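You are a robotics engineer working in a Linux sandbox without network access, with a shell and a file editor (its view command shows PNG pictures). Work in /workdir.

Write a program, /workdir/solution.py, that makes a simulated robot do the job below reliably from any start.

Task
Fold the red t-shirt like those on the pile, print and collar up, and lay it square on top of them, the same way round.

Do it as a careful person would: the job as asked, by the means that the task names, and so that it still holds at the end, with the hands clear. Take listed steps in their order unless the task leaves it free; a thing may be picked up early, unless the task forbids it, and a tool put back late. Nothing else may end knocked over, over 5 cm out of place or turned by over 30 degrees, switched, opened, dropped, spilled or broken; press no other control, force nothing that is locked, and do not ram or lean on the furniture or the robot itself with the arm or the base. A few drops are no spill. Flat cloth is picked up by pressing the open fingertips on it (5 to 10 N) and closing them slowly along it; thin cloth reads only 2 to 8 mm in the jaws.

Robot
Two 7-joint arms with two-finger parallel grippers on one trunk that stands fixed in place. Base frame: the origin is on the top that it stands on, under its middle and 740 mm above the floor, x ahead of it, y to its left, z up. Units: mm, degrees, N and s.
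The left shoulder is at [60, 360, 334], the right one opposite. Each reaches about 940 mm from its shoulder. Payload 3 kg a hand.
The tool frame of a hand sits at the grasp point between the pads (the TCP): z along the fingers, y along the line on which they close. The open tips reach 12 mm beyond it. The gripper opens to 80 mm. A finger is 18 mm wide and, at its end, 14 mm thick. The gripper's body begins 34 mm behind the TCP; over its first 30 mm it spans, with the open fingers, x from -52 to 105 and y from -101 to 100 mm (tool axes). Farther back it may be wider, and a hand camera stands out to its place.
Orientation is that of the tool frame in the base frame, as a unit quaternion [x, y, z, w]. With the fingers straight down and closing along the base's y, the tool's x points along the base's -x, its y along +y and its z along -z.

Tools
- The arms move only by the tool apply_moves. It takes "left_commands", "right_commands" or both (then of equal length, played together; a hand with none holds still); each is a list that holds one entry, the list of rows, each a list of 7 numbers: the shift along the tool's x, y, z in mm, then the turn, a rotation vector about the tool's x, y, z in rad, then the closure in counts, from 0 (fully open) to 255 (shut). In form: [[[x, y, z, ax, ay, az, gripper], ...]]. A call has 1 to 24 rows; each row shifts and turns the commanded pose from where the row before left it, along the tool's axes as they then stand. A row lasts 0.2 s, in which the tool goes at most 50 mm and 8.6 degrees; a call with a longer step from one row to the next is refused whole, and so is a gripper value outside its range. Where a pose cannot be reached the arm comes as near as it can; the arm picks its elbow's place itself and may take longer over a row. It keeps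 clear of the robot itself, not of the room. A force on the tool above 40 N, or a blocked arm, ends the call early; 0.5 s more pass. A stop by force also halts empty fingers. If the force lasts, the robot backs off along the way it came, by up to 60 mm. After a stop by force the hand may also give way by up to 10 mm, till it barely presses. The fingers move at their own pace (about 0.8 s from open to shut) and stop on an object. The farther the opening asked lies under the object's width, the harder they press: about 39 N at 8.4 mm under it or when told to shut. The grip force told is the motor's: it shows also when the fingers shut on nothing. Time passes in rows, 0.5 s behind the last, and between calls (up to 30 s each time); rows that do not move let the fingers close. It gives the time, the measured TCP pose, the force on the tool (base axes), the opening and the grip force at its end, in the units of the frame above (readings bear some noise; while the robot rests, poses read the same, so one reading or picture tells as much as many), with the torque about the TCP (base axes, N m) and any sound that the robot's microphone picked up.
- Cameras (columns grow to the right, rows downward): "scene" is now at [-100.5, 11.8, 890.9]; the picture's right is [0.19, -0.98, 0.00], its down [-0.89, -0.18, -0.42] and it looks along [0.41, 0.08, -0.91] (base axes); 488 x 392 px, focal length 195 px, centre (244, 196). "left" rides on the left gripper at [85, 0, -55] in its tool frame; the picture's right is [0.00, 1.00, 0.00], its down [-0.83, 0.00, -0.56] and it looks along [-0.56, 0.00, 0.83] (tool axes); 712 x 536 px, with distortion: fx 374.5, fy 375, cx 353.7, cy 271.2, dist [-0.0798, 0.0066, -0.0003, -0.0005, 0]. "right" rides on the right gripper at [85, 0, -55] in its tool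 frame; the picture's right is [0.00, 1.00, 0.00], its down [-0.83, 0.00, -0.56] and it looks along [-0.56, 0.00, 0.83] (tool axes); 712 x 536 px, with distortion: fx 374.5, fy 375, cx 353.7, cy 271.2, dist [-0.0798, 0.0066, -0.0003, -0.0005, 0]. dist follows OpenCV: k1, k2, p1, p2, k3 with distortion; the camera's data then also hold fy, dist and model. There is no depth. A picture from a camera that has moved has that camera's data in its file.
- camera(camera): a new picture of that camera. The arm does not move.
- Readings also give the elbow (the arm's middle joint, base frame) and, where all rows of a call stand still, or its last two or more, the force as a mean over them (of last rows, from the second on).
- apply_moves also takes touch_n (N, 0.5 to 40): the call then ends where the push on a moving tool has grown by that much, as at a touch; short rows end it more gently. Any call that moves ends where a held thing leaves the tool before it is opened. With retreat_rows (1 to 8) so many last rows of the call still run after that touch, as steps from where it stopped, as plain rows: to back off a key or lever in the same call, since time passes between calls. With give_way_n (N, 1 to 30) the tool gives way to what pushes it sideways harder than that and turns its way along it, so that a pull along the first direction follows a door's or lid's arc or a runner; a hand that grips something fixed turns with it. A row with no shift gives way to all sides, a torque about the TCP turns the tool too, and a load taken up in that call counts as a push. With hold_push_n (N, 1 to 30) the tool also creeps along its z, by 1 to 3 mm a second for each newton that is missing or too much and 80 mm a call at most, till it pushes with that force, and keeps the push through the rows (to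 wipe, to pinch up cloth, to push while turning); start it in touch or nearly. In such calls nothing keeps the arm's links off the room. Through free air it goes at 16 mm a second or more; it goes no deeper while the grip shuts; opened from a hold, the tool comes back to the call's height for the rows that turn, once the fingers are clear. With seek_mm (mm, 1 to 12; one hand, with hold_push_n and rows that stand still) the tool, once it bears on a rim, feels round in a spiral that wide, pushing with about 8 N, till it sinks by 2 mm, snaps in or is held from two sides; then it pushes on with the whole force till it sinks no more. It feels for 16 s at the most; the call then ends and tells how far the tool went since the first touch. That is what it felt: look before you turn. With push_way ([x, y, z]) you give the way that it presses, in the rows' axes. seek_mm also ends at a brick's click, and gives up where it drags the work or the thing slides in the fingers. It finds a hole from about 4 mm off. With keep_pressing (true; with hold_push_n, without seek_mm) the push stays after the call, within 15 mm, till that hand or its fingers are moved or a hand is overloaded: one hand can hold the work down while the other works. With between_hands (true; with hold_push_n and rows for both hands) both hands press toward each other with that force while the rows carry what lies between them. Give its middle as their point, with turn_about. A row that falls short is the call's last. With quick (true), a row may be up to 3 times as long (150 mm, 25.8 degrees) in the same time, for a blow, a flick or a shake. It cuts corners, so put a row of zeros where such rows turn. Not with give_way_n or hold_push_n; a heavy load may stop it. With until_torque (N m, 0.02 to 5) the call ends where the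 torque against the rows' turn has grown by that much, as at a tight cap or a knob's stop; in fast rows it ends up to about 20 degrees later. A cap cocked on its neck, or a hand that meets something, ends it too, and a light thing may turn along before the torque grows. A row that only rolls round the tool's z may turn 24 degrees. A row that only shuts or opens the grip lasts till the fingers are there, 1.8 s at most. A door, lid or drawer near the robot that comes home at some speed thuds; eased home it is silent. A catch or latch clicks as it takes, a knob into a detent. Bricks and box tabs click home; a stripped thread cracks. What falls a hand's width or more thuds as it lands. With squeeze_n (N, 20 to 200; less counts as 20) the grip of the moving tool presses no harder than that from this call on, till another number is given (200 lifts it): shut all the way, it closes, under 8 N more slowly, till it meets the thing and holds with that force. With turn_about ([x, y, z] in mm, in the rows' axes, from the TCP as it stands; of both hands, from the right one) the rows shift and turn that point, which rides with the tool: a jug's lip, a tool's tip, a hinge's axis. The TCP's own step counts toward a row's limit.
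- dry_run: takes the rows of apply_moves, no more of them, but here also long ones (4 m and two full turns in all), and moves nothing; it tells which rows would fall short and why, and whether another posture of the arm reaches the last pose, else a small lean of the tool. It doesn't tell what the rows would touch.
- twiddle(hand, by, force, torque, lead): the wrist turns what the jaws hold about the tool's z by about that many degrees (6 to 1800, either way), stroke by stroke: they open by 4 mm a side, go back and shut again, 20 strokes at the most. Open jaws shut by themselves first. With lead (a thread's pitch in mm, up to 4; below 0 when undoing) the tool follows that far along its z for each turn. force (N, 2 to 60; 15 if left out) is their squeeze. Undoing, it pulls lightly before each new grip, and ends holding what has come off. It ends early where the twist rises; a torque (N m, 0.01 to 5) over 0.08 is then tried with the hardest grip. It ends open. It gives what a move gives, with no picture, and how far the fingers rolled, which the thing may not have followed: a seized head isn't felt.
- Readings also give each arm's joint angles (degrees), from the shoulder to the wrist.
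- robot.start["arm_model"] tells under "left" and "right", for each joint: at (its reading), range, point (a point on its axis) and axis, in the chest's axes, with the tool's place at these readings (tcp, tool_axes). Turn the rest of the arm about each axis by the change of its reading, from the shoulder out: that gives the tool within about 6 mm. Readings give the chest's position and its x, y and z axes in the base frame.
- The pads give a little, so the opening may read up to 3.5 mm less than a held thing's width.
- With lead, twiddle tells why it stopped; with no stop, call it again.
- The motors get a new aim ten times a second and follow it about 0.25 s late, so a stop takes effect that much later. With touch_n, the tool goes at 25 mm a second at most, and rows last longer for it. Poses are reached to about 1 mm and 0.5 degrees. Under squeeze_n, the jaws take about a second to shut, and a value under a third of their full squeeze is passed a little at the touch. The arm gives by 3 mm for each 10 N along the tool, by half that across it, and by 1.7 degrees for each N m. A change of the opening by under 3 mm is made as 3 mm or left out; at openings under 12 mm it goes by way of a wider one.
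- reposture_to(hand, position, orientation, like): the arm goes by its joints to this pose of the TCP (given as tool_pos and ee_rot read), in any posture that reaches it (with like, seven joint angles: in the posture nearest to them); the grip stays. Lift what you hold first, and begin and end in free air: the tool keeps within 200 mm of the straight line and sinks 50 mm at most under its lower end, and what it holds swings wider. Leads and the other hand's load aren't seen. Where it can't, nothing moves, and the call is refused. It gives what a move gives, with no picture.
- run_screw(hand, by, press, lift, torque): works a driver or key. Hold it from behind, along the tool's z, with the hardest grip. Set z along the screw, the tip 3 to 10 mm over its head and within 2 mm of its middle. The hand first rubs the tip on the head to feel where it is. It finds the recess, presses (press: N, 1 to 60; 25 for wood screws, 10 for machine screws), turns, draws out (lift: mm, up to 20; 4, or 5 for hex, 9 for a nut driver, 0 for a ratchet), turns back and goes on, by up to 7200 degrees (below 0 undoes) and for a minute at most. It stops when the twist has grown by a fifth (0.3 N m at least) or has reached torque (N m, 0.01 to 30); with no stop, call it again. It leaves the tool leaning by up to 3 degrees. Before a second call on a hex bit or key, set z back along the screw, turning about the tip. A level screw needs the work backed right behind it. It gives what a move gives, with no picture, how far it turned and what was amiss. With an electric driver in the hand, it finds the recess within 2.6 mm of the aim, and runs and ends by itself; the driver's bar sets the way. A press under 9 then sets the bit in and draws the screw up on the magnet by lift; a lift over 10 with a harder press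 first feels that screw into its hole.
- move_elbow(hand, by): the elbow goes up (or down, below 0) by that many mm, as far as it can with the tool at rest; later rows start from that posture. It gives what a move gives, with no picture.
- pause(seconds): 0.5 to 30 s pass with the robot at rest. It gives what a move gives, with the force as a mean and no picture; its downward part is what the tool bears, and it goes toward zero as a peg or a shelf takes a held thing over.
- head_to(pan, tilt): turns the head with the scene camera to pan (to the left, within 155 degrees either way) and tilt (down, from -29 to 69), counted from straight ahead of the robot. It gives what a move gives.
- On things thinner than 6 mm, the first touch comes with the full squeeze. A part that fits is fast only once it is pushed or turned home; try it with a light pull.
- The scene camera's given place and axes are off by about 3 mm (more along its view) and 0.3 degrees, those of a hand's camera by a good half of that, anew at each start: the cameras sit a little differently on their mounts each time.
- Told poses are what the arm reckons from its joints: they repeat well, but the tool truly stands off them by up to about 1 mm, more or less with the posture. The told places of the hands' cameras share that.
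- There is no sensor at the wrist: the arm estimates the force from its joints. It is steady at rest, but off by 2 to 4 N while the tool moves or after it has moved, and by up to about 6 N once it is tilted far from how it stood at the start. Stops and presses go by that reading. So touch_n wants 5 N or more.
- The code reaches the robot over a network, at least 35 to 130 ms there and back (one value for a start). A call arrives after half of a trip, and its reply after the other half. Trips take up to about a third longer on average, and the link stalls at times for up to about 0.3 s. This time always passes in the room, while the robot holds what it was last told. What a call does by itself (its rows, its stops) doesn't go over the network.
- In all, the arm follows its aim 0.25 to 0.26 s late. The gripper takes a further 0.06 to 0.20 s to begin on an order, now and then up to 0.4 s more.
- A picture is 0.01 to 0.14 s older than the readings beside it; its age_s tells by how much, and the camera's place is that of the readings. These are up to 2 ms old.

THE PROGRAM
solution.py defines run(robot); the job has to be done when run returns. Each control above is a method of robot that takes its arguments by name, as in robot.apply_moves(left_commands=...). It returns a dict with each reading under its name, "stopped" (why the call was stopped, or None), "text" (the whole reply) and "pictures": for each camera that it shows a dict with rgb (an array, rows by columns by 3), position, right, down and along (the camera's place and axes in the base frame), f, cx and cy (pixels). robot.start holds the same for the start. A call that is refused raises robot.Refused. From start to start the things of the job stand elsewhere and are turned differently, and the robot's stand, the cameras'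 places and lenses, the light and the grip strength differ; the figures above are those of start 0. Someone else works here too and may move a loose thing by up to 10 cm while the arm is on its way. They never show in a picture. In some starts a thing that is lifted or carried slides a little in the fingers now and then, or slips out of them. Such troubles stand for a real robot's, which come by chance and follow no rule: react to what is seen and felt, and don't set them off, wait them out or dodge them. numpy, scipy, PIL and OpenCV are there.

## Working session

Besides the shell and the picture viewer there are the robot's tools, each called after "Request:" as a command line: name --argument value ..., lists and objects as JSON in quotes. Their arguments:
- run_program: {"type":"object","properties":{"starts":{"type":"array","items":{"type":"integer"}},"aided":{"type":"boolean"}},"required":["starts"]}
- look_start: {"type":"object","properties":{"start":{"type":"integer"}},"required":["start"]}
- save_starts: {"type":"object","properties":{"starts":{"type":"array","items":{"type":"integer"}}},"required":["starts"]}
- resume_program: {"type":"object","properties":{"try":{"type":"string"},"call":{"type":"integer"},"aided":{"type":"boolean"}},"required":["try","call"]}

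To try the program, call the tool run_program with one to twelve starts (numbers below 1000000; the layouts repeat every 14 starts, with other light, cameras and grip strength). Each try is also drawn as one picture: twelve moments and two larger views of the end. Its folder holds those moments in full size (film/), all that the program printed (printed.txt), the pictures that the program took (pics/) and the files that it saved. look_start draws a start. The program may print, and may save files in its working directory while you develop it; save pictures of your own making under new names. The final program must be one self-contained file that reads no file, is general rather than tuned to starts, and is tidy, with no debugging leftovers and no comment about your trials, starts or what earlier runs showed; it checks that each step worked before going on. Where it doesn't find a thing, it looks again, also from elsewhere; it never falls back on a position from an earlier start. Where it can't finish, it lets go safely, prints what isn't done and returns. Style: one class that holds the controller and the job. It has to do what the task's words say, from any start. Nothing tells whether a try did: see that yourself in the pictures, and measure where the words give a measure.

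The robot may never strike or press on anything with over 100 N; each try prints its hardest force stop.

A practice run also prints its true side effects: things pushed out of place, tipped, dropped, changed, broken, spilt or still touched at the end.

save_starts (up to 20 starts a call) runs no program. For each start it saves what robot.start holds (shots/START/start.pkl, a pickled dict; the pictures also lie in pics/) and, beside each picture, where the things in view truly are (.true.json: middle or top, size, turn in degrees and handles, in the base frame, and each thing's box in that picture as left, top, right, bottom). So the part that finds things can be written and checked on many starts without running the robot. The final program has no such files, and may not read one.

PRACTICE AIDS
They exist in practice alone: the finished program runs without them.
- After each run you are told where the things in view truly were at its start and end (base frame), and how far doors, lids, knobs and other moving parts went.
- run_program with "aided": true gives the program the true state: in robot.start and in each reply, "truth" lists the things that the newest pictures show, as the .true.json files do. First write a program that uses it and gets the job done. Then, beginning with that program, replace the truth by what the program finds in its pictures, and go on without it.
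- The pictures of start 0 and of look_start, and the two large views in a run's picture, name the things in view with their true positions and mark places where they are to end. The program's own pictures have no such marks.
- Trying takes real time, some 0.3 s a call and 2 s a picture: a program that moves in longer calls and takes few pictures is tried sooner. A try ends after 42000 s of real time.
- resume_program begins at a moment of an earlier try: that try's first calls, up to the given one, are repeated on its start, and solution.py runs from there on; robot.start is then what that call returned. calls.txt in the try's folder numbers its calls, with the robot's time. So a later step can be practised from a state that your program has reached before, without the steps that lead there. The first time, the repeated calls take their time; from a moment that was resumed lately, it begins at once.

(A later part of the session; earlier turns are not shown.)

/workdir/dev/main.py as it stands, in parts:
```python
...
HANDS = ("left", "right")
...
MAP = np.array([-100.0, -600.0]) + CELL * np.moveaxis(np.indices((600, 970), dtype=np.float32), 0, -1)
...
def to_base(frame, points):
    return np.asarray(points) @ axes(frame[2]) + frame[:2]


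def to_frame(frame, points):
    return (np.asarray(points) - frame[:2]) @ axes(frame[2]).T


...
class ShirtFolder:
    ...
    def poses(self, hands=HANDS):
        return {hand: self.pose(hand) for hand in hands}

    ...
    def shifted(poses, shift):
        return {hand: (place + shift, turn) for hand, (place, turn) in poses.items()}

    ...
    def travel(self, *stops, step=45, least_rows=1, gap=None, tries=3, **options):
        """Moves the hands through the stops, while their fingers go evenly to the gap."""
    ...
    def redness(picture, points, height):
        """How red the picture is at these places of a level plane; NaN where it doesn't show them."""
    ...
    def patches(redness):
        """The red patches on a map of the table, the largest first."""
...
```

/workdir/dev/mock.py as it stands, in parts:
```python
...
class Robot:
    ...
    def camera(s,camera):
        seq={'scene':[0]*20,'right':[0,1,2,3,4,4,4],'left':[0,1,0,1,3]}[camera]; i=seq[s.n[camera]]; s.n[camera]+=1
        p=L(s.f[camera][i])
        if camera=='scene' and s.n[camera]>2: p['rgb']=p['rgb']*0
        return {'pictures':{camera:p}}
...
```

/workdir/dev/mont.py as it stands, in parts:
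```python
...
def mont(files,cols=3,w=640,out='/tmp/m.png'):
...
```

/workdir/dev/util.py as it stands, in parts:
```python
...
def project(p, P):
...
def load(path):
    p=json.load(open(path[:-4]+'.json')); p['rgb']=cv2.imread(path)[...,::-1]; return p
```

```bash
cd /workdir; python3 dev/ev.py 027; cat runs/027_start280/calls.txt | cut -c1-220 | head -100
```

```text
1 0.1 s camera
2 5.6 s apply_moves
3 6.7 s reposture_to
4 8.1 s reposture_to
5 8.2 s camera
6 13.7 s apply_moves
7 15.0 s apply_moves
8 15.1 s camera
9 17.3 s apply_moves
10 17.4 s camera
11 24.7 s apply_moves
12 26.1 s apply_moves
13 27.1 s reposture_to
14 27.9 s reposture_to
15 28.0 s camera
16 31.1 s apply_moves
17 31.2 s camera
18 33.5 s apply_moves
19 34.4 s apply_moves
20 36.8 s apply_moves
21 37.6 s apply_moves
22 38.8 s apply_moves
23 41.2 s apply_moves
24 42.1 s reposture_to
25 43.0 s reposture_to
26 43.1 s camera
27 46.5 s apply_moves
28 46.6 s camera
29 48.9 s apply_moves
30 49.9 s apply_moves
31 51.9 s apply_moves
32 54.5 s apply_moves
33 57.9 s apply_moves
34 59.3 s apply_moves
35 60.5 s apply_moves
36 63.5 s apply_moves
37 64.5 s reposture_to
38 65.8 s reposture_to
39 65.9 s camera
40 68.7 s apply_moves
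41 68.8 s camera
42 71.1 s apply_moves
43 72.0 s apply_moves
44 72.8 s apply_moves
45 74.0 s apply_moves
46 75.2 s apply_moves
47 76.5 s apply_moves
48 79.2 s apply_moves
49 80.1 s reposture_to
50 81.4 s reposture_to
51 81.5 s camera
52 84.6 s apply_moves
53 84.7 s camera
54 86.9 s apply_moves
55 87.9 s apply_moves
56 89.5 s apply_moves
57 92.5 s apply_moves
58 95.5 s apply_moves
59 96.6 s apply_moves
60 97.9 s apply_moves
61 100.5 s apply_moves
62 101.9 s reposture_to
63 103.4 s reposture_to
64 103.5 s camera
65 109.2 s apply_moves
66 110.8 s apply_moves
67 110.9 s camera
68 112.6 s apply_moves
69 112.7 s camera
70 118.6 s apply_moves
71 122.8 s apply_moves
72 122.9 s camera
73 125.2 s apply_moves
74 126.1 s apply_moves
75 129.4 s apply_moves
76 133.0 s apply_moves
77 133.1 s camera
78 138.8 s apply_moves
79 140.8 s apply_moves
80 146.1 s apply_moves
81 147.3 s apply_moves
82 148.6 s apply_moves
83 151.0 s apply_moves
84 152.0 s apply_moves
85 155.2 s apply_moves
86 156.4 s apply_moves
87 157.9 s apply_moves
88 158.9 s apply_moves
89 159.9 s apply_moves
90 161.0 s apply_moves
91 162.4 s apply_moves
92 163.4 s apply_moves
93 164.4 s apply_moves
94 166.4 s apply_moves
95 166.4 s camera
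```

View /tmp/e.png

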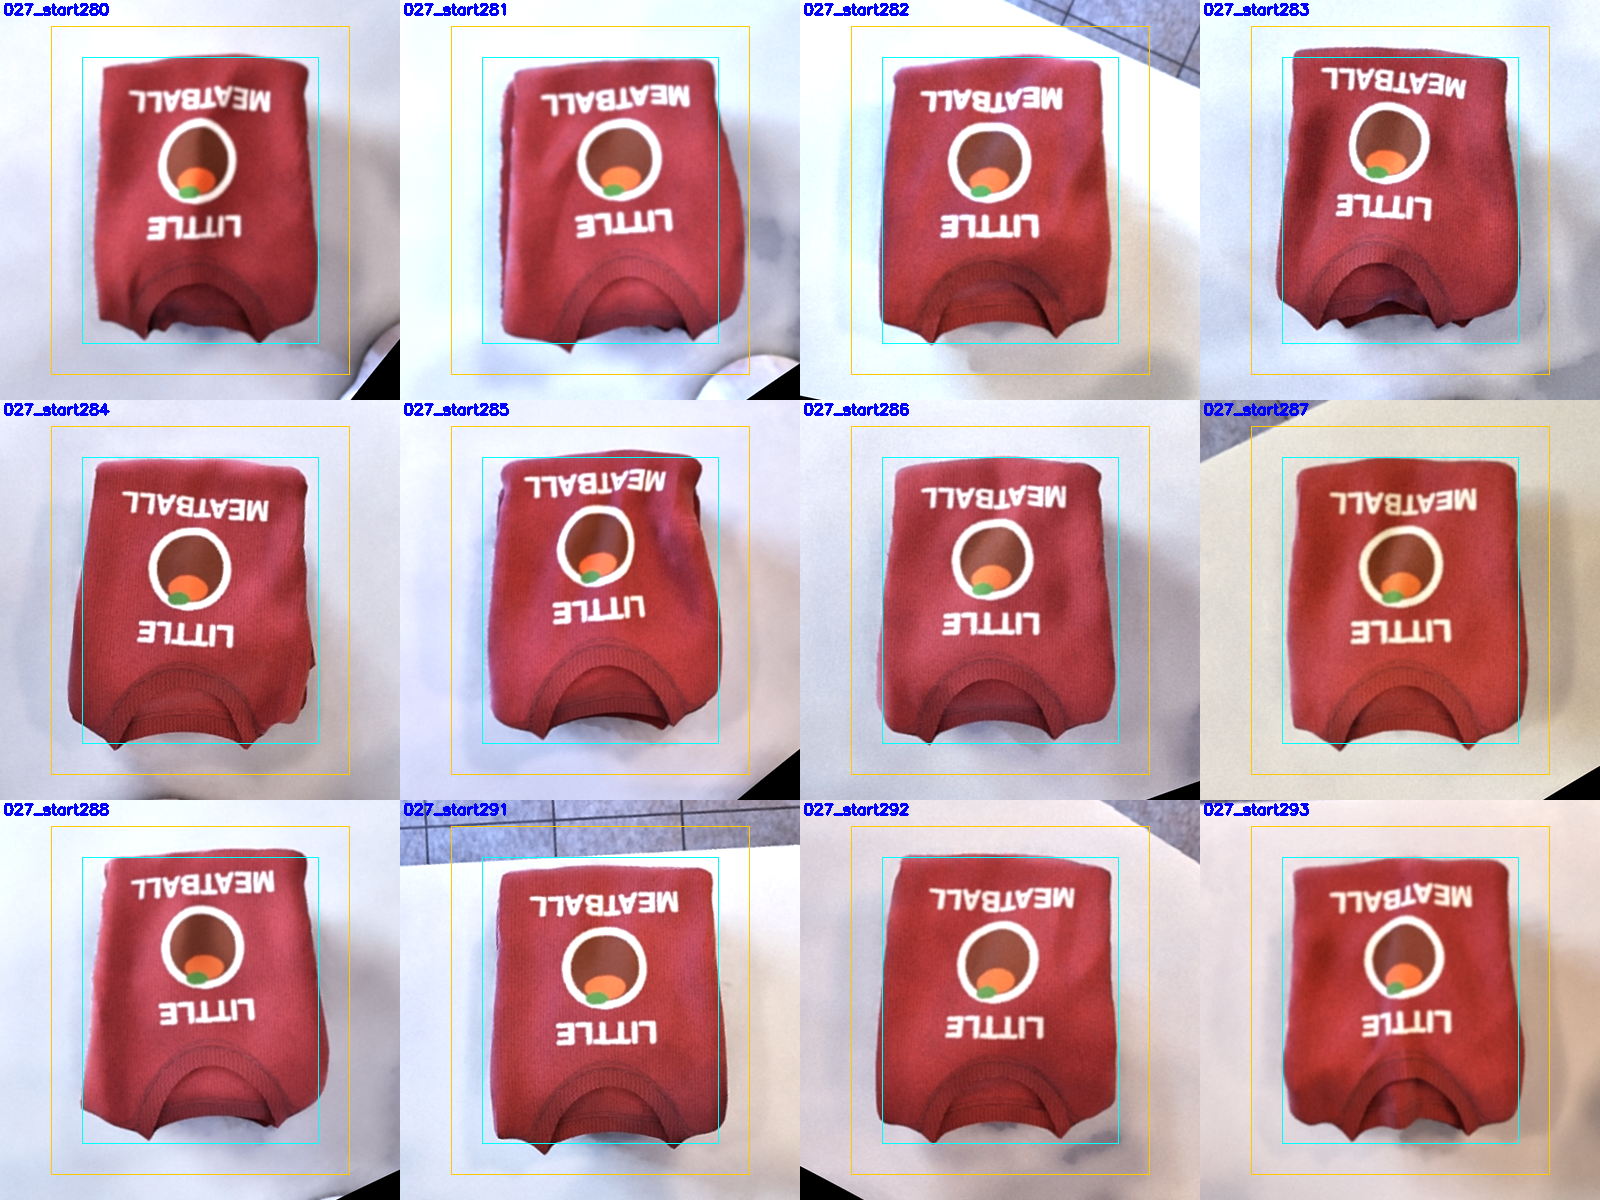

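```bash
cd /workdir; cp solution.py dev/final_027.py; ls runs/027_start280 runs/027_start280/pics; cat > solution.py <<'E'
def run(robot):
    print(robot.start['text'])
    robot.camera(camera='left'); robot.camera(camera='scene'); robot.camera(camera='right')
E
grep -h -E "press_on|pinch" runs/026_start184/printed.txt | cut -c1-250; grep -h "passed its limit" runs/*/printed.txt | cut -c1-250
```

```text
runs/027_start280:
calls.txt
film
film.png
pics
printed.txt
solution.py

runs/027_start280/pics:
000_left.json
000_left.png
000_right.json
000_right.png
000_scene.json
000_scene.png
001_scene.json
001_scene.png
006_right.json
006_right.png
010_left.json
010_left.png
012_left.json
012_left.png
018_right.json
018_right.png
021_scene.json
021_scene.png
032_right.json
032_right.png
034_scene.json
034_scene.png
048_right.json
048_right.png
051_scene.json
051_scene.png
063_right.json
063_right.png
066_scene.json
066_scene.png
080_right.json
080_right.png
084_left.json
084_left.png
086_left.json
086_left.png
090_scene.json
090_scene.png
096_scene.json
096_scene.png
118_left.json
118_left.png
[32.1 41s] press_on:197 n8 l: [204,-45,15] F[0,1,3] g80.0 j[55,25,10,147,-26,10,-84] ex166 | r: [464,-16,16] F[1,0,1] g80.0 j[28,33,11,128,-16,21,-134] ex265 | 
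[33.2 53s] press_on:198 n2 l: [204,-46,15] F[-2,2,8] g80.0 j[55,25,10,146,-26,10,-84] ex167 | r: [464,-16,15] F[0,0,7] g79.9 j[28,33,11,128,-17,21,-134] ex266 | 
[49.0 134s] press_on:197 n8 l: [163,-96,15] F[-2,1,4] g40.0 j[58,28,15,140,-27,15,-83] ex159 | r: [542,-94,15] F[-1,-1,3] g40.0 j[24,34,4,125,-6,21,-148] ex282 | 
[50.0 148s] press_on:198 n2 l: [163,-96,15] F[-2,2,7] g40.0 j[58,28,15,140,-27,15,-83] ex159 | r: [542,-94,15] F[-1,-1,6] g40.0 j[24,34,4,124,-6,21,-147] ex282 | 
[51.7 173s] pinch:209 n5 l: [162,-79,15] F[-1,-2,7] g4.1 j[58,27,13,143,-29,12,-82] ex157 | r: [542,-76,15] F[0,-2,7] g3.6 j[26,35,4,123,-6,22,-145] ex282 | 
[70.9 306s] press_on:197 n8 l: [159,-4,15] F[-3,2,8] g39.0 j[59,21,8,155,-32,5,-82] ex148 | r: [540,-9,15] F[1,-1,4] g39.4 j[29,39,7,115,-8,27,-138] ex285 | 
[72.0 320s] press_on:198 n2 l: [159,-4,15] F[-3,2,7] g39.0 j[59,21,8,155,-32,5,-82] ex148 | r: [541,-8,15] F[0,-2,7] g39.5 j[29,39,7,115,-8,27,-138] ex285 | 
[74.2 356s] pinch:209 n5 l: [159,-22,15] F[-2,-1,6] g4.0 j[59,22,10,152,-31,7,-82] ex150 | r: [541,-25,15] F[1,2,8] g3.5 j[28,38,6,117,-9,25,-138] ex285 | 
[110.3 489s] press_on:197 n8 l: [353,-53,19] F[-2,0,6] g47.8 j[15,39,41,139,42,-11,-88] ex286 | r: [352,-121,19] F[-1,0,4] g48.4 j[39,20,3,149,108,17,-154] ex203 | 
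[111.4 506s] press_on:198 n2 l: [353,-53,19] F[-1,0,7] g47.8 j[15,39,41,139,42,-11,-88] ex286 | r: [353,-120,19] F[-1,-2,5] g48.4 j[39,20,3,148,108,17,-154] ex203 | 
[118.4 664s] pinch:209 n5 l: [353,-54,19] F[0,0,7] g7.8 j[15,39,41,139,42,-12,-88] ex287 | r: [352,-119,19] F[-1,-1,8] g6.7 j[39,20,3,148,108,18,-154] ex204 | 
[108.6 58s] go l: [455.4, 58.8, 40.4] F[0.4, -1.7, 0.1] gap 7.0 gf 14.7 j[-35, 58, 55, 146, -1, -14, 7] ex 337 | r: [479.9, -168.0, 129.8] F[0.9, 1.5, -0.9] gap 54.5 gf 0.0 j[2, 7, 21, 146, 22, 25, -2] ex 175 | stopped in row 5 (left hand): the force
stopped in row 5 (left hand): the force on the tool passed its limit at 42 N (the readings are from after the stop); the commanded pose is now the measured one
[22.2 42s] straighten:423 l: [234,22,15] OFF[-20,42,0],1 F[0,-2,1] g80.1 j[67,21,-2,156,9,3,-123] ex136 | r: [494,27,15] OFF[-20,47,0],1 F[1,-2,3] g80.1 j[30,38,11,118,-16,26,-128] ex277 | stopped in row 1 (left hand): the force on the tool passed it
RuntimeError: a move was stopped (stopped in row 1 (left hand): the force on the tool passed its limit at 48 N (the readings are from after the stop); the commanded pose is now the measured one)
[22.2 21s] <module>:75 l: [234,23,15] F[0,-2,1] g80.1 j[67,21,-2,156,9,3,-123] ex136 | r: [494,27,15] F[1,-2,3] g80.1 j[30,38,11,118,-16,26,-128] ex277 | stopped (left hand): the force on the tool passed its limit at 48 N (the readings are from after
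stopped (left hand): the force on the tool passed its limit at 
Setback: stopped in row 1 (left hand): the force on the tool passed its limit at 54 N (the readings are from after the stop); the commanded pose is now the measured one.
```

Request:
resume_program --try "027_start280" --call 43

```text
start 280: the program ran to its end; ended at 73 s after 3 calls; force stops 0; side effects: kids tee is still touched; picture: runs/028_start280/film.png
truly, at the start (base frame, mm): red t-shirt middle [326.0, 57.0, 2.0], its own corners (two of the hem, then the upper outer ends) [[576.0, -80.0, 2.0], [536.0, 250.0, 2.0], [182.0, 294.0, 3.0], [242.0, -207.0, 3.0]], the middle of its top edge [125.0, 33.0, 2.0], 100% lying open; folded red t-shirt middle [288.0, 529.0, 52.0], turned 76.0 degrees; folded red t-shirt middle [288.0, 542.0, 31.0], turned 77.0 degrees; folded red t-shirt middle [281.0, 536.0, 10.0], turned 74.0 degrees
truly, at the end (base frame, mm): red t-shirt middle [335.0, -63.0, 4.0], its own corners (two of the hem, then the upper outer ends) [[566.0, -116.0, 2.0], [565.0, 73.0, 2.0], [216.0, 156.0, 3.0], [229.0, -42.0, 1.0]], the middle of its top edge [135.0, -97.0, 2.0], 78% lying open
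time: 72.0
left_tool_pos: [156.7, -11.9, 14.7]
left_ee_rot: [1.0, 0.003, -0.002, 0.003]
left_ft_force: [-0.5, 1.1, 4.7]
left_mean force: [-0.69, 2.59, 7.99]
left_ft_torque: [-0.08, -0.09, -0.12]
left_finger_gap: 39.0
left_grip_force: 0.0
left_joint angles: [59.0, 21.9, 8.7, 153.8, -33.8, 5.2, -79.0]
left_elbow: [149.0, 188.1, 597.1]
right_tool_pos: [537.5, -8.8, 14.9]
right_ee_rot: [1.0, 0.004, 0.002, 0.0]
right_ft_force: [-0.8, 0.2, 5.9]
right_mean force: [-1.18, 0.32, 5.39]
right_ft_torque: [-0.08, -0.17, 0.0]
right_finger_gap: 38.8
right_grip_force: 0.0
right_joint angles: [26.2, 39.1, 9.3, 115.1, -13.4, 26.7, -134.9]
right_elbow: [288.7, -232.0, 528.1]
left joints allow a turn about the tool's z of: [160.0, -130.0]
right joints allow a turn about the tool's z of: [300.0, -100.0]
chest position: [-0.1, 0.0, 334.0]
chest axes: [[1.0, 0.0, 0.0001], [0.0, 1.0, 0.0001], [-0.0001, -0.0001, 1.0]]
head pan, tilt: [1.3, 62.4]
```

Request:
resume_program --try "027_start280" --call 44

```text
start 280: the program ran to its end; ended at 73 s after 3 calls; force stops 1, the hardest at 54 N; side effects: kids tee is still touched; picture: runs/029_start280/film.png
truly, at the start (base frame, mm): red t-shirt middle [326.0, 57.0, 2.0], its own corners (two of the hem, then the upper outer ends) [[576.0, -80.0, 2.0], [536.0, 250.0, 2.0], [182.0, 294.0, 3.0], [242.0, -207.0, 3.0]], the middle of its top edge [125.0, 33.0, 2.0], 100% lying open; folded red t-shirt middle [288.0, 529.0, 52.0], turned 76.0 degrees; folded red t-shirt middle [288.0, 542.0, 31.0], turned 77.0 degrees; folded red t-shirt middle [281.0, 536.0, 10.0], turned 74.0 degrees
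truly, at the end (base frame, mm): red t-shirt middle [335.0, -63.0, 4.0], its own corners (two of the hem, then the upper outer ends) [[566.0, -116.0, 2.0], [565.0, 69.0, 4.0], [214.0, 152.0, 3.0], [229.0, -41.0, 1.0]], the middle of its top edge [135.0, -94.0, 2.0], 78% lying open
time: 72.8
left_tool_pos: [157.0, -12.6, 14.7]
left_ee_rot: [1.0, 0.003, -0.002, 0.003]
left_ft_force: [0.8, 0.2, 5.2]
left_ft_torque: [0.01, 0.14, 0.05]
left_finger_gap: 30.2
left_grip_force: 0.2
left_joint angles: [59.0, 21.9, 8.6, 153.7, -33.8, 5.3, -79.0]
left_elbow: [148.9, 188.0, 596.9]
right_tool_pos: [537.7, -8.6, 15.4]
right_ee_rot: [1.0, 0.004, 0.002, 0.0]
right_ft_force: [-1.7, 1.5, 2.0]
right_ft_torque: [-0.25, -0.24, 0.0]
right_finger_gap: 30.8
right_grip_force: 0.3
right_joint angles: [26.2, 39.0, 9.3, 115.1, -13.5, 26.7, -134.9]
right_elbow: [289.1, -232.0, 527.9]
left joints allow a turn about the tool's z of: [160.0, -140.0]
right joints allow a turn about the tool's z of: [290.0, -100.0]
chest position: [-0.1, 0.0, 334.0]
chest axes: [[1.0, 0.0, 0.0], [0.0, 1.0, 0.0], [0.0, 0.0, 1.0]]
head pan, tilt: [1.4, 62.4]
stops so far: 1, the hardest at 54 N
stopped in row 1 (left hand): the force on the tool passed its limit at 54 N (the readings are from after the stop); the commanded pose is now the measured one
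```

```bash
cd /workdir; ls runs | tail -5; ls runs/029_start280/pics; cat dev/mont.py; grep -B6 "passed its limit at 48" runs/018_start6/printed.txt | cut -c1-260
```

```text
027_start291
027_start292
027_start293
028_start280
029_start280
058_left.json
058_left.png
059_scene.json
059_scene.png
060_right.json
060_right.png
import sys, cv2, numpy as np, glob, os
def mont(files,cols=3,w=640,out='/tmp/m.png'):
    ims=[]
    for f in files:
        m=cv2.imread(f) if isinstance(f,str) else f
        if isinstance(f,str) and 'scene' in f and m.shape[1]<500: m=m[80:290,90:370]
        m=cv2.resize(m,(w,w*3//4),interpolation=cv2.INTER_CUBIC)
        if isinstance(f,str): cv2.putText(m,os.path.basename(f),(5,20),0,.6,(0,255,255),2)
        ims.append(m)
    while len(ims)%cols: ims.append(ims[0]*0)
    cv2.imwrite(out,np.vstack([np.hstack(ims[i:i+cols]) for i in range(0,len(ims),cols)]))
if __name__=='__main__':
    d=sorted(glob.glob('runs/%s*'%sys.argv[1]))[-1]
    fs=sorted(glob.glob(d+'/pics/*.png'))
    lo=int(sys.argv[2]) if len(sys.argv)>2 else 1; hi=int(sys.argv[3]) if len(sys.argv)>3 else 9999
    fs=[f for f in fs if lo<=int(os.path.basename(f).split('_')[0])<=hi]
    if len(sys.argv)>4: fs=[f for f in fs if any(k in f for k in sys.argv[4].split(','))]
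    cols=2 if len(fs)<=4 else 3 if len(fs)<=9 else 4
    mont(fs,cols,{2:640,3:520,4:400}[cols])
   truth right {'name': 'red t-shirt','centre': [314,23,2],'corners': [[549,-139,2],[542,194,2],[194,273,3],[205,-232,3]],'top_z': 9,'own_corners': [[549,-139,2],[542,194,2],[194,273,3],[205,-232,3]],'lies_open': 1.0,'neck': [111,19,2]}
   truth right {'name': 'folded red t-shirt','centre': [371,461,52],'yaw': 87}
  NOTE shirt=[543.9  27.9   0.9]
[19.1 18s] press_on:154 l: [232,23,69] F[-2,-2,-2] g80.1 j[71,9,-7,159,6,12,-120] ex111 | r: [493,28,70] F[0,0,0] g80.1 j[28,31,13,120,-13,31,-130] ex255 | 
[20.3 20s] press_on:155 l: [234,23,19] F[-1,-3,-2] g80.1 j[66,20,-1,156,10,4,-124] ex136 | r: [494,28,19] F[1,0,0] g80.1 j[29,38,12,117,-16,26,-129] ex277 | 
[21.6 31s] press_on:156 l: [234,22,16] OFF[0,-1,-4],0 F[1,-2,3] g80.1 j[67,21,-2,156,9,3,-123] ex136 | r: [494,27,14] OFF[0,0,-5],1 F[1,-1,7] g80.1 j[30,38,11,118,-16,25,-128] ex277 | 
[22.2 42s] straighten:423 l: [234,22,15] OFF[-20,42,0],1 F[0,-2,1] g80.1 j[67,21,-2,156,9,3,-123] ex136 | r: [494,27,15] OFF[-20,47,0],1 F[1,-2,3] g80.1 j[30,38,11,118,-16,26,-128] ex277 | stopped in row 1 (left hand): the force on the tool passed its limit at
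--
    self.travel(*[hands_on(frame, height) for frame in np.linspace(self.shirt, goal, 4)[1:]],
    ~~~~~~~~~~~^^^^^^^^^^^^^^^^^^^^^^^^^^^^^^^^^^^^^^^^^^^^^^^^^^^^^^^^^^^^^^^^^^^^^^^^^^^^^^
                step=10, hold_push_n=7)
                ^^^^^^^^^^^^^^^^^^^^^^^
  File "solution.py", line 144, in travel
    raise RuntimeError(f"a move was stopped ({self.state['stopped']})")
RuntimeError: a move was stopped (stopped in row 1 (left hand): the force on the tool passed its limit at 48 N (the readings are from after the stop); the commanded pose is now the measured one)
```

```bash
cd /workdir; cat dev/main.py dev/hooks.py > solution.py; cat >> solution.py <<'E'
def run(robot):
    s=ShirtFolder(robot); s.gap={h:40 for h in HANDS}
    try: s.travel(s.shifted(s.poses(), np.array([0,-18,0.])), least_rows=5, gap=0, hold_push_n=7)
    except RuntimeError as e: print(e)
E
```

```text
(no output)
```

Request:
resume_program --try "027_start280" --call 43

```text
start 280: the program ran to its end; ended at 73 s after 1 calls; force stops 1, the hardest at 54 N; side effects: kids tee is still touched; picture: runs/030_start280/film.png
truly, at the start (base frame, mm): red t-shirt middle [326.0, 57.0, 2.0], its own corners (two of the hem, then the upper outer ends) [[576.0, -80.0, 2.0], [536.0, 250.0, 2.0], [182.0, 294.0, 3.0], [242.0, -207.0, 3.0]], the middle of its top edge [125.0, 33.0, 2.0], 100% lying open; folded red t-shirt middle [288.0, 529.0, 52.0], turned 76.0 degrees; folded red t-shirt middle [288.0, 542.0, 31.0], turned 77.0 degrees; folded red t-shirt middle [281.0, 536.0, 10.0], turned 74.0 degrees
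truly, at the end (base frame, mm): red t-shirt middle [335.0, -63.0, 4.0], its own corners (two of the hem, then the upper outer ends) [[566.0, -116.0, 2.0], [565.0, 69.0, 4.0], [214.0, 152.0, 3.0], [229.0, -41.0, 1.0]], the middle of its top edge [135.0, -94.0, 2.0], 78% lying open
[72.8 11s] run:725 n5 l: [157,-12,15] OFF[0,18,0],0 F[1,0,5] g30.2 j[59,22,9,154,-34,5,-79] ex149 | r: [538,-9,15] OFF[0,18,0],0 F[-2,2,2] g30.8 j[26,39,9,115,-14,27,-135] ex289 | stopped in row 1 (left hand): the force on the tool passed its limit at 54 N (the readings are from after the stop); the commanded pose is now the measured one
TEXT time: 72.8 / head pan, tilt: [1.4, 62.4] / stops so far: 1, the hardest at 54 N / stopped in row 1 (left hand): the force on the tool passed its limit at 54 N (the readings are from after the stop); the commanded pose is now the measured one
stopped in row 1 (left hand): the force on the tool passed its limit at 54 N (the readings are from after the stop); the commanded pose is now the measured one
```

```bash
cd /workdir; cat > dev/x.sh <<'F'
cat dev/main.py dev/hooks.py > solution.py; cat >> solution.py <<E
def run(robot):
    s=ShirtFolder(robot); s.gap={h:40 for h in HANDS}
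    try: $1
    except RuntimeError as e: pass
E
F
bash dev/x.sh 's.travel(s.poses(), least_rows=5, gap=0, hold_push_n=7)'
```

```text
(no output)
```

Request:
resume_program --try "027_start280" --call 43

```text
start 280: the program ran to its end; ended at 73 s after 1 calls; force stops 1, the hardest at 53 N; side effects: kids tee is still touched; picture: runs/031_start280/film.png
truly, at the start (base frame, mm): red t-shirt middle [326.0, 57.0, 2.0], its own corners (two of the hem, then the upper outer ends) [[576.0, -80.0, 2.0], [536.0, 250.0, 2.0], [182.0, 294.0, 3.0], [242.0, -207.0, 3.0]], the middle of its top edge [125.0, 33.0, 2.0], 100% lying open; folded red t-shirt middle [288.0, 529.0, 52.0], turned 76.0 degrees; folded red t-shirt middle [288.0, 542.0, 31.0], turned 77.0 degrees; folded red t-shirt middle [281.0, 536.0, 10.0], turned 74.0 degrees
truly, at the end (base frame, mm): red t-shirt middle [335.0, -63.0, 4.0], its own corners (two of the hem, then the upper outer ends) [[566.0, -116.0, 2.0], [565.0, 69.0, 4.0], [214.0, 152.0, 3.0], [229.0, -41.0, 1.0]], the middle of its top edge [135.0, -94.0, 2.0], 78% lying open
[72.8 12s] run:725 n5 l: [157,-12,15] F[1,0,5] g30.2 j[59,22,9,154,-34,5,-79] ex149 | r: [538,-9,15] F[-2,2,2] g30.8 j[26,39,9,115,-14,27,-135] ex289 | stopped in row 1 (left hand): the force on the tool passed its limit at 53 N (the readings are from after the stop); the commanded pose is now the measured one
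TEXT time: 72.8 / head pan, tilt: [1.4, 62.4] / stops so far: 1, the hardest at 53 N / stopped in row 1 (left hand): the force on the tool passed its limit at 53 N (the readings are from after the stop); the commanded pose is now the measured one
```

```bash
cd /workdir; bash dev/x.sh 's.travel(s.shifted(s.poses(), np.array([0,-18,0.])), least_rows=5, hold_push_n=7)'
```

```text
(no output)
```

Request:
resume_program --try "027_start280" --call 43

```text
start 280: the program ran to its end; ended at 73 s after 1 calls; force stops 1, the hardest at 53 N; side effects: kids tee is still touched; picture: runs/032_start280/film.png
truly, at the start (base frame, mm): red t-shirt middle [326.0, 57.0, 2.0], its own corners (two of the hem, then the upper outer ends) [[576.0, -80.0, 2.0], [536.0, 250.0, 2.0], [182.0, 294.0, 3.0], [242.0, -207.0, 3.0]], the middle of its top edge [125.0, 33.0, 2.0], 100% lying open; folded red t-shirt middle [288.0, 529.0, 52.0], turned 76.0 degrees; folded red t-shirt middle [288.0, 542.0, 31.0], turned 77.0 degrees; folded red t-shirt middle [281.0, 536.0, 10.0], turned 74.0 degrees
truly, at the end (base frame, mm): red t-shirt middle [335.0, -63.0, 4.0], its own corners (two of the hem, then the upper outer ends) [[566.0, -116.0, 2.0], [564.0, 73.0, 2.0], [216.0, 156.0, 3.0], [229.0, -42.0, 1.0]], the middle of its top edge [135.0, -97.0, 2.0], 78% lying open
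[72.8 13s] run:725 n5 l: [157,-12,16] OFF[0,18,1],0 F[1,0,1] g38.9 j[58,22,9,154,-34,5,-79] ex150 | r: [538,-9,15] OFF[0,18,0],0 F[-2,2,2] g38.8 j[26,39,9,115,-13,27,-135] ex289 | stopped in row 1 (left hand): the force on the tool passed its limit at 53 N (the readings are from after the stop); the commanded pose is now the measured one
TEXT time: 72.8 / head pan, tilt: [1.4, 62.4] / stops so far: 1, the hardest at 53 N / stopped in row 1 (left hand): the force on the tool passed its limit at 53 N (the readings are from after the stop); the commanded pose is now the measured one
```

```bash
cd /workdir; bash dev/x.sh 's.travel(s.shifted(s.poses(), np.array([0,-18,0.])), least_rows=5, gap=0)'
```

```text
(no output)
```

Request:
resume_program --try "027_start280" --call 43

```text
start 280: the program ran to its end; ended at 73 s after 1 calls; force stops 1, the hardest at 54 N; side effects: kids tee is still touched; picture: runs/033_start280/film.png
truly, at the start (base frame, mm): red t-shirt middle [326.0, 57.0, 2.0], its own corners (two of the hem, then the upper outer ends) [[576.0, -80.0, 2.0], [536.0, 250.0, 2.0], [182.0, 294.0, 3.0], [242.0, -207.0, 3.0]], the middle of its top edge [125.0, 33.0, 2.0], 100% lying open; folded red t-shirt middle [288.0, 529.0, 52.0], turned 76.0 degrees; folded red t-shirt middle [288.0, 542.0, 31.0], turned 77.0 degrees; folded red t-shirt middle [281.0, 536.0, 10.0], turned 74.0 degrees
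truly, at the end (base frame, mm): red t-shirt middle [335.0, -63.0, 4.0], its own corners (two of the hem, then the upper outer ends) [[566.0, -116.0, 2.0], [565.0, 69.0, 4.0], [215.0, 152.0, 3.0], [229.0, -41.0, 1.0]], the middle of its top edge [135.0, -94.0, 2.0], 78% lying open
[72.8 13s] run:725 n5 l: [157,-12,15] OFF[0,18,0],0 F[1,0,5] g30.2 j[59,22,9,154,-34,5,-79] ex149 | r: [538,-9,15] OFF[0,18,0],0 F[-1,2,2] g30.8 j[26,39,9,115,-13,27,-135] ex289 | stopped in row 1 (left hand): the force on the tool passed its limit at 54 N (the readings are from after the stop); the commanded pose is now the measured one
TEXT time: 72.8 / head pan, tilt: [1.4, 62.4] / stops so far: 1, the hardest at 54 N / stopped in row 1 (left hand): the force on the tool passed its limit at 54 N (the readings are from after the stop); the commanded pose is now the measured one
```

```bash
cd /workdir; bash dev/x.sh 's.state=robot.pause(seconds=1); s.trace([s.poses()]); s.travel(s.shifted(s.poses(), np.array([0,-18,0.])), least_rows=5, gap=0, hold_push_n=7)'
```

```text
(no output)
```

Request:
resume_program --try "027_start280" --call 43

```text
start 280: the program ran to its end; ended at 74 s after 2 calls; force stops 1, the hardest at 54 N; side effects: kids tee is still touched; picture: runs/034_start280/film.png
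truly, at the start (base frame, mm): red t-shirt middle [326.0, 57.0, 2.0], its own corners (two of the hem, then the upper outer ends) [[576.0, -80.0, 2.0], [536.0, 250.0, 2.0], [182.0, 294.0, 3.0], [242.0, -207.0, 3.0]], the middle of its top edge [125.0, 33.0, 2.0], 100% lying open; folded red t-shirt middle [288.0, 529.0, 52.0], turned 76.0 degrees; folded red t-shirt middle [288.0, 542.0, 31.0], turned 77.0 degrees; folded red t-shirt middle [281.0, 536.0, 10.0], turned 74.0 degrees
truly, at the end (base frame, mm): red t-shirt middle [335.0, -70.0, 5.0], its own corners (two of the hem, then the upper outer ends) [[567.0, -112.0, 2.0], [564.0, 40.0, 7.0], [211.0, 124.0, 3.0], [229.0, -42.0, 1.0]], the middle of its top edge [136.0, -97.0, 2.0], 69% lying open
[72.8 12s] <module>:75 n1 l: [157,-12,16] F[1,0,1] g38.9 j[58,22,9,154,-34,5,-79] ex150 | r: [538,-9,15] F[-2,2,2] g38.8 j[26,39,9,115,-13,27,-135] ex289 | stopped (left hand): the force on the tool passed its limit at 54 N (the readings are from after the stop); the commanded pose is now the measured one
TEXT time: 72.8 / head pan, tilt: [1.4, 62.4] / stops so far: 1, the hardest at 54 N / stopped (left hand): the force on the tool passed its limit at 54 N (the readings are from after the stop); the commanded pose is now the measured one
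[74.3 25s] run:725 n5 l: [157,-30,15] F[1,2,11] g3.5 j[59,23,10,151,-33,7,-79] ex151 | r: [538,-25,15] F[-1,2,5] g3.7 j[25,38,9,118,-14,25,-136] ex290 |
```

```bash
cd /workdir; bash dev/x.sh 's.travel(s.shifted(s.poses(["right"]), np.array([0,-18,0.])), least_rows=5, gap=0, hold_push_n=7)'
```

```text
(no output)
```

Request:
resume_program --try "027_start280" --call 43

```text
start 280: the program ran to its end; ended at 73 s after 1 calls; force stops 1, the hardest at 54 N; side effects: kids tee is still touched; picture: runs/035_start280/film.png
truly, at the start (base frame, mm): red t-shirt middle [326.0, 57.0, 2.0], its own corners (two of the hem, then the upper outer ends) [[576.0, -80.0, 2.0], [536.0, 250.0, 2.0], [182.0, 294.0, 3.0], [242.0, -207.0, 3.0]], the middle of its top edge [125.0, 33.0, 2.0], 100% lying open; folded red t-shirt middle [288.0, 529.0, 52.0], turned 76.0 degrees; folded red t-shirt middle [288.0, 542.0, 31.0], turned 77.0 degrees; folded red t-shirt middle [281.0, 536.0, 10.0], turned 74.0 degrees
truly, at the end (base frame, mm): red t-shirt middle [335.0, -63.0, 4.0], its own corners (two of the hem, then the upper outer ends) [[566.0, -116.0, 2.0], [565.0, 69.0, 4.0], [216.0, 156.0, 3.0], [229.0, -42.0, 1.0]], the middle of its top edge [135.0, -97.0, 2.0], 78% lying open
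[72.8 13s] run:725 n5 r: [538,-9,15] OFF[0,18,0],0 F[-2,2,2] g30.8 j[26,39,9,115,-13,27,-135] ex289 | stopped in row 1 (left hand): the force on the tool passed its limit at 54 N (the readings are from after the stop); the commanded pose is now the measured one
TEXT time: 72.8 / head pan, tilt: [1.4, 62.4] / stops so far: 1, the hardest at 54 N / stopped in row 1 (left hand): the force on the tool passed its limit at 54 N (the readings are from after the stop); the commanded pose is now the measured one
```

```bash
cd /workdir; cp dev/final_027.py solution.py; ls runs/027_start281/pics/*.png | tail -9; ls runs/027_start281/film; python3 - <<'E'
import sys,glob; sys.path.insert(0,'dev')
from mont import mont
fs=[]
for n in (281,283):
    d=f'runs/027_start{n}'
    fs+=sorted(glob.glob(d+'/pics/*right.png'))[-1:]+sorted(glob.glob(d+'/pics/*scene.png'))[-1:]+sorted(glob.glob(d+'/film/*'))[9:11]
print(fs)
mont(fs,4,480)
E
```

```text
runs/027_start281/pics/034_scene.png
runs/027_start281/pics/048_right.png
runs/027_start281/pics/050_scene.png
runs/027_start281/pics/064_right.png
runs/027_start281/pics/068_left.png
runs/027_start281/pics/070_left.png
runs/027_start281/pics/074_scene.png
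runs/027_start281/pics/080_scene.png
runs/027_start281/pics/102_left.png
00_0s.png
01_6s.png
02_29s.png
03_34s.png
04_44s.png
05_60s.png
06_73s.png
07_90s.png
08_103s.png
09_113s.png
10_132s.png
11_147s.png
['runs/027_start281/pics/064_right.png', 'runs/027_start281/pics/080_scene.png', 'runs/027_start281/film/09_113s.png', 'runs/027_start281/film/10_132s.png', 'runs/027_start283/pics/064_right.png', 'runs/027_start283/pics/080_scene.png', 'runs/027_start283/film/09_118s.png', 'runs/027_start283/film/10_140s.png']
```

View /tmp/m.png

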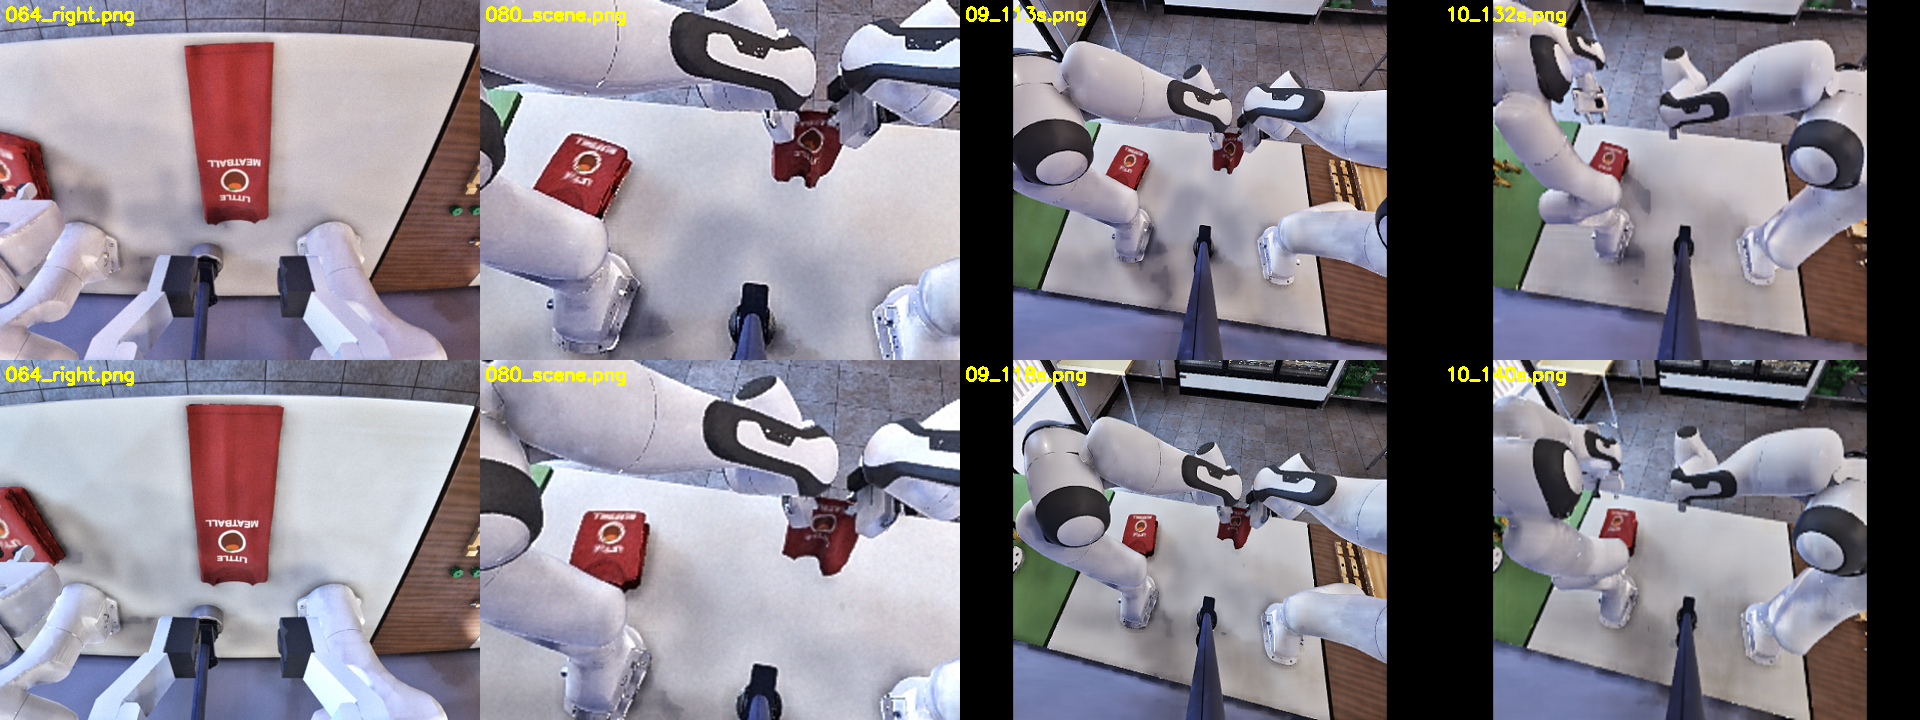

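```bash
cd /workdir; cat dev/util.py | head -40; cat > dev/hang.py <<'E'
import sys,glob,re,ast,os; sys.path.insert(0,'dev')
from util import *
from main import *
PILES=[(288,529,-14),(304,461,-13),(403,420,24),(315,447,8),(292,472,32),(324,521,-8),(371,461,-3),(376,391,-26),(337,457,-8),(364,357,9),(327,459,-29),(438,259,-3),(367,382,33),(383,417,-3)]
N27={280:(8.6,-1.5),281:(-20,-12.5),282:(5.3,1.9),283:(17.8,-.2),284:(13.9,2),285:(-4.5,-1.9),286:(8.9,1.5),287:(1,-2.8),288:(-4.3,-.3),291:(-4.4,-3.6),292:(5.2,2.4),293:(-9.2,-4.5)}
R=[]
for d in sorted(glob.glob('runs/02[467]_*')):
    n=int(d.split('start')[1]); fr=np.array(PILES[n%14],float)
    if n in N27: neck,mid=N27[n]
    else:
        T=[ast.literal_eval(l[l.index('{'):]) for l in open(d+'/printed.txt') if l.startswith('   truth')]
        t=[t for t in T if t['name']=='red t-shirt'][-1]; neck=to_frame(fr,t['neck'][:2])[1]; mid=to_frame(fr,t['centre'][:2])[1]
    pr=dict(load(sorted(glob.glob(d+'/pics/*right.png'))[-1]),camera='right')
    pa=ShirtFolder.patches(ShirtFolder.redness(pr,MAP,8))[0]
    o=pa['outline']; b=(o[:,0]>o[:,0].min()+45)&(o[:,0]<o[:,0].max()-45); c=pa['centre'][1]
    sl,of=np.mean([np.polyfit(o[e,0],o[e,1],1) for e in (b&(o[:,1]>c),b&(o[:,1]<c))],0)
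    x=o[:,0].min()+237+40; f=np.array([x,of+sl*x,np.degrees(sl)])
    ps=[dict(load(q),camera='scene') for q in sorted(glob.glob(d+'/pics/*scene.png'))[-2:]]
    R.append((neck,mid,d,f,ps))
R.sort(key=lambda r:r[0])
if __name__=='__main__':
    ims=[]
    for neck,mid,d,f,ps in R:
        r,c=np.indices((240,210)); ac=(105-c)*1.2; z=260-r*1.25
        P=np.dstack([to_base(f,np.dstack([np.full(ac.shape,-25.),ac])),z])
        uv=project(ps[1],P).astype(np.float32)
        im=cv2.remap(np.ascontiguousarray(ps[1]['rgb'][...,::-1]),uv[...,0],uv[...,1],cv2.INTER_CUBIC)
        cv2.line(im,(105,0),(105,240),(0,255,0),1)
        cv2.putText(im,f"{d[-3:]} neck{neck:.0f} mid{mid:.0f}",(3,14),0,.5,(255,0,0),2); ims.append(im)
    cv2.imwrite('/tmp/h.png',np.vstack([np.hstack(ims[i:i+9]) for i in range(0,36,9)]))
E
python3 dev/hang.py
```

```text
import numpy as np, cv2, pickle, json
def project(p, P):
    d=np.asarray(P,float)-np.asarray(p['position'])
    z=d@np.asarray(p['along']); x=d@np.asarray(p['right'])/z; y=d@np.asarray(p['down'])/z
    if p.get('dist') is not None:
        k1,k2,p1,p2,k3=p['dist']; r=x*x+y*y; k=1+k1*r+k2*r*r+k3*r**3
        x,y=x*k+2*p1*x*y+p2*(r+2*x*x), y*k+p1*(r+2*y*y)+2*p2*x*y
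    u=p['cx']+p['f']*x; v=p['cy']+p.get('fy',p['f'])*y
    u=np.where(z>1,u,-1e4)
    return np.stack([u,v],-1)
def top(p,z=0,x0=-150,x1=750,y0=-650,y1=850,s=1.0,grid=True):
    xs=np.arange(x1,x0,-s); ys=np.arange(y1,y0,-s)
    X,Y=np.meshgrid(xs,ys,indexing='ij')
    uv=project(p,np.stack([X,Y,X*0+z],-1)).astype(np.float32)
    im=cv2.remap(np.ascontiguousarray(p['rgb'][...,::-1]),uv[...,0],uv[...,1],cv2.INTER_CUBIC)
    if grid:
        o=im.copy()
        for x in range(-100,800,100):
            r=int((x1-x)/s); cv2.line(o,(0,r),(im.shape[1],r),(255,255,0),1); cv2.putText(im,str(x),(2,r-2),0,.4,(255,0,0),1)
        for y in range(-600,900,100):
            c=int((y1-y)/s); cv2.line(o,(c,0),(c,im.shape[0]),(255,255,0),1); cv2.putText(im,str(y),(c+2,12),0,.4,(255,0,0),1)
        im=cv2.addWeighted(im,.7,o,.3,0)
    return im
def load(path):
    p=json.load(open(path[:-4]+'.json')); p['rgb']=cv2.imread(path)[...,::-1]; return p
```

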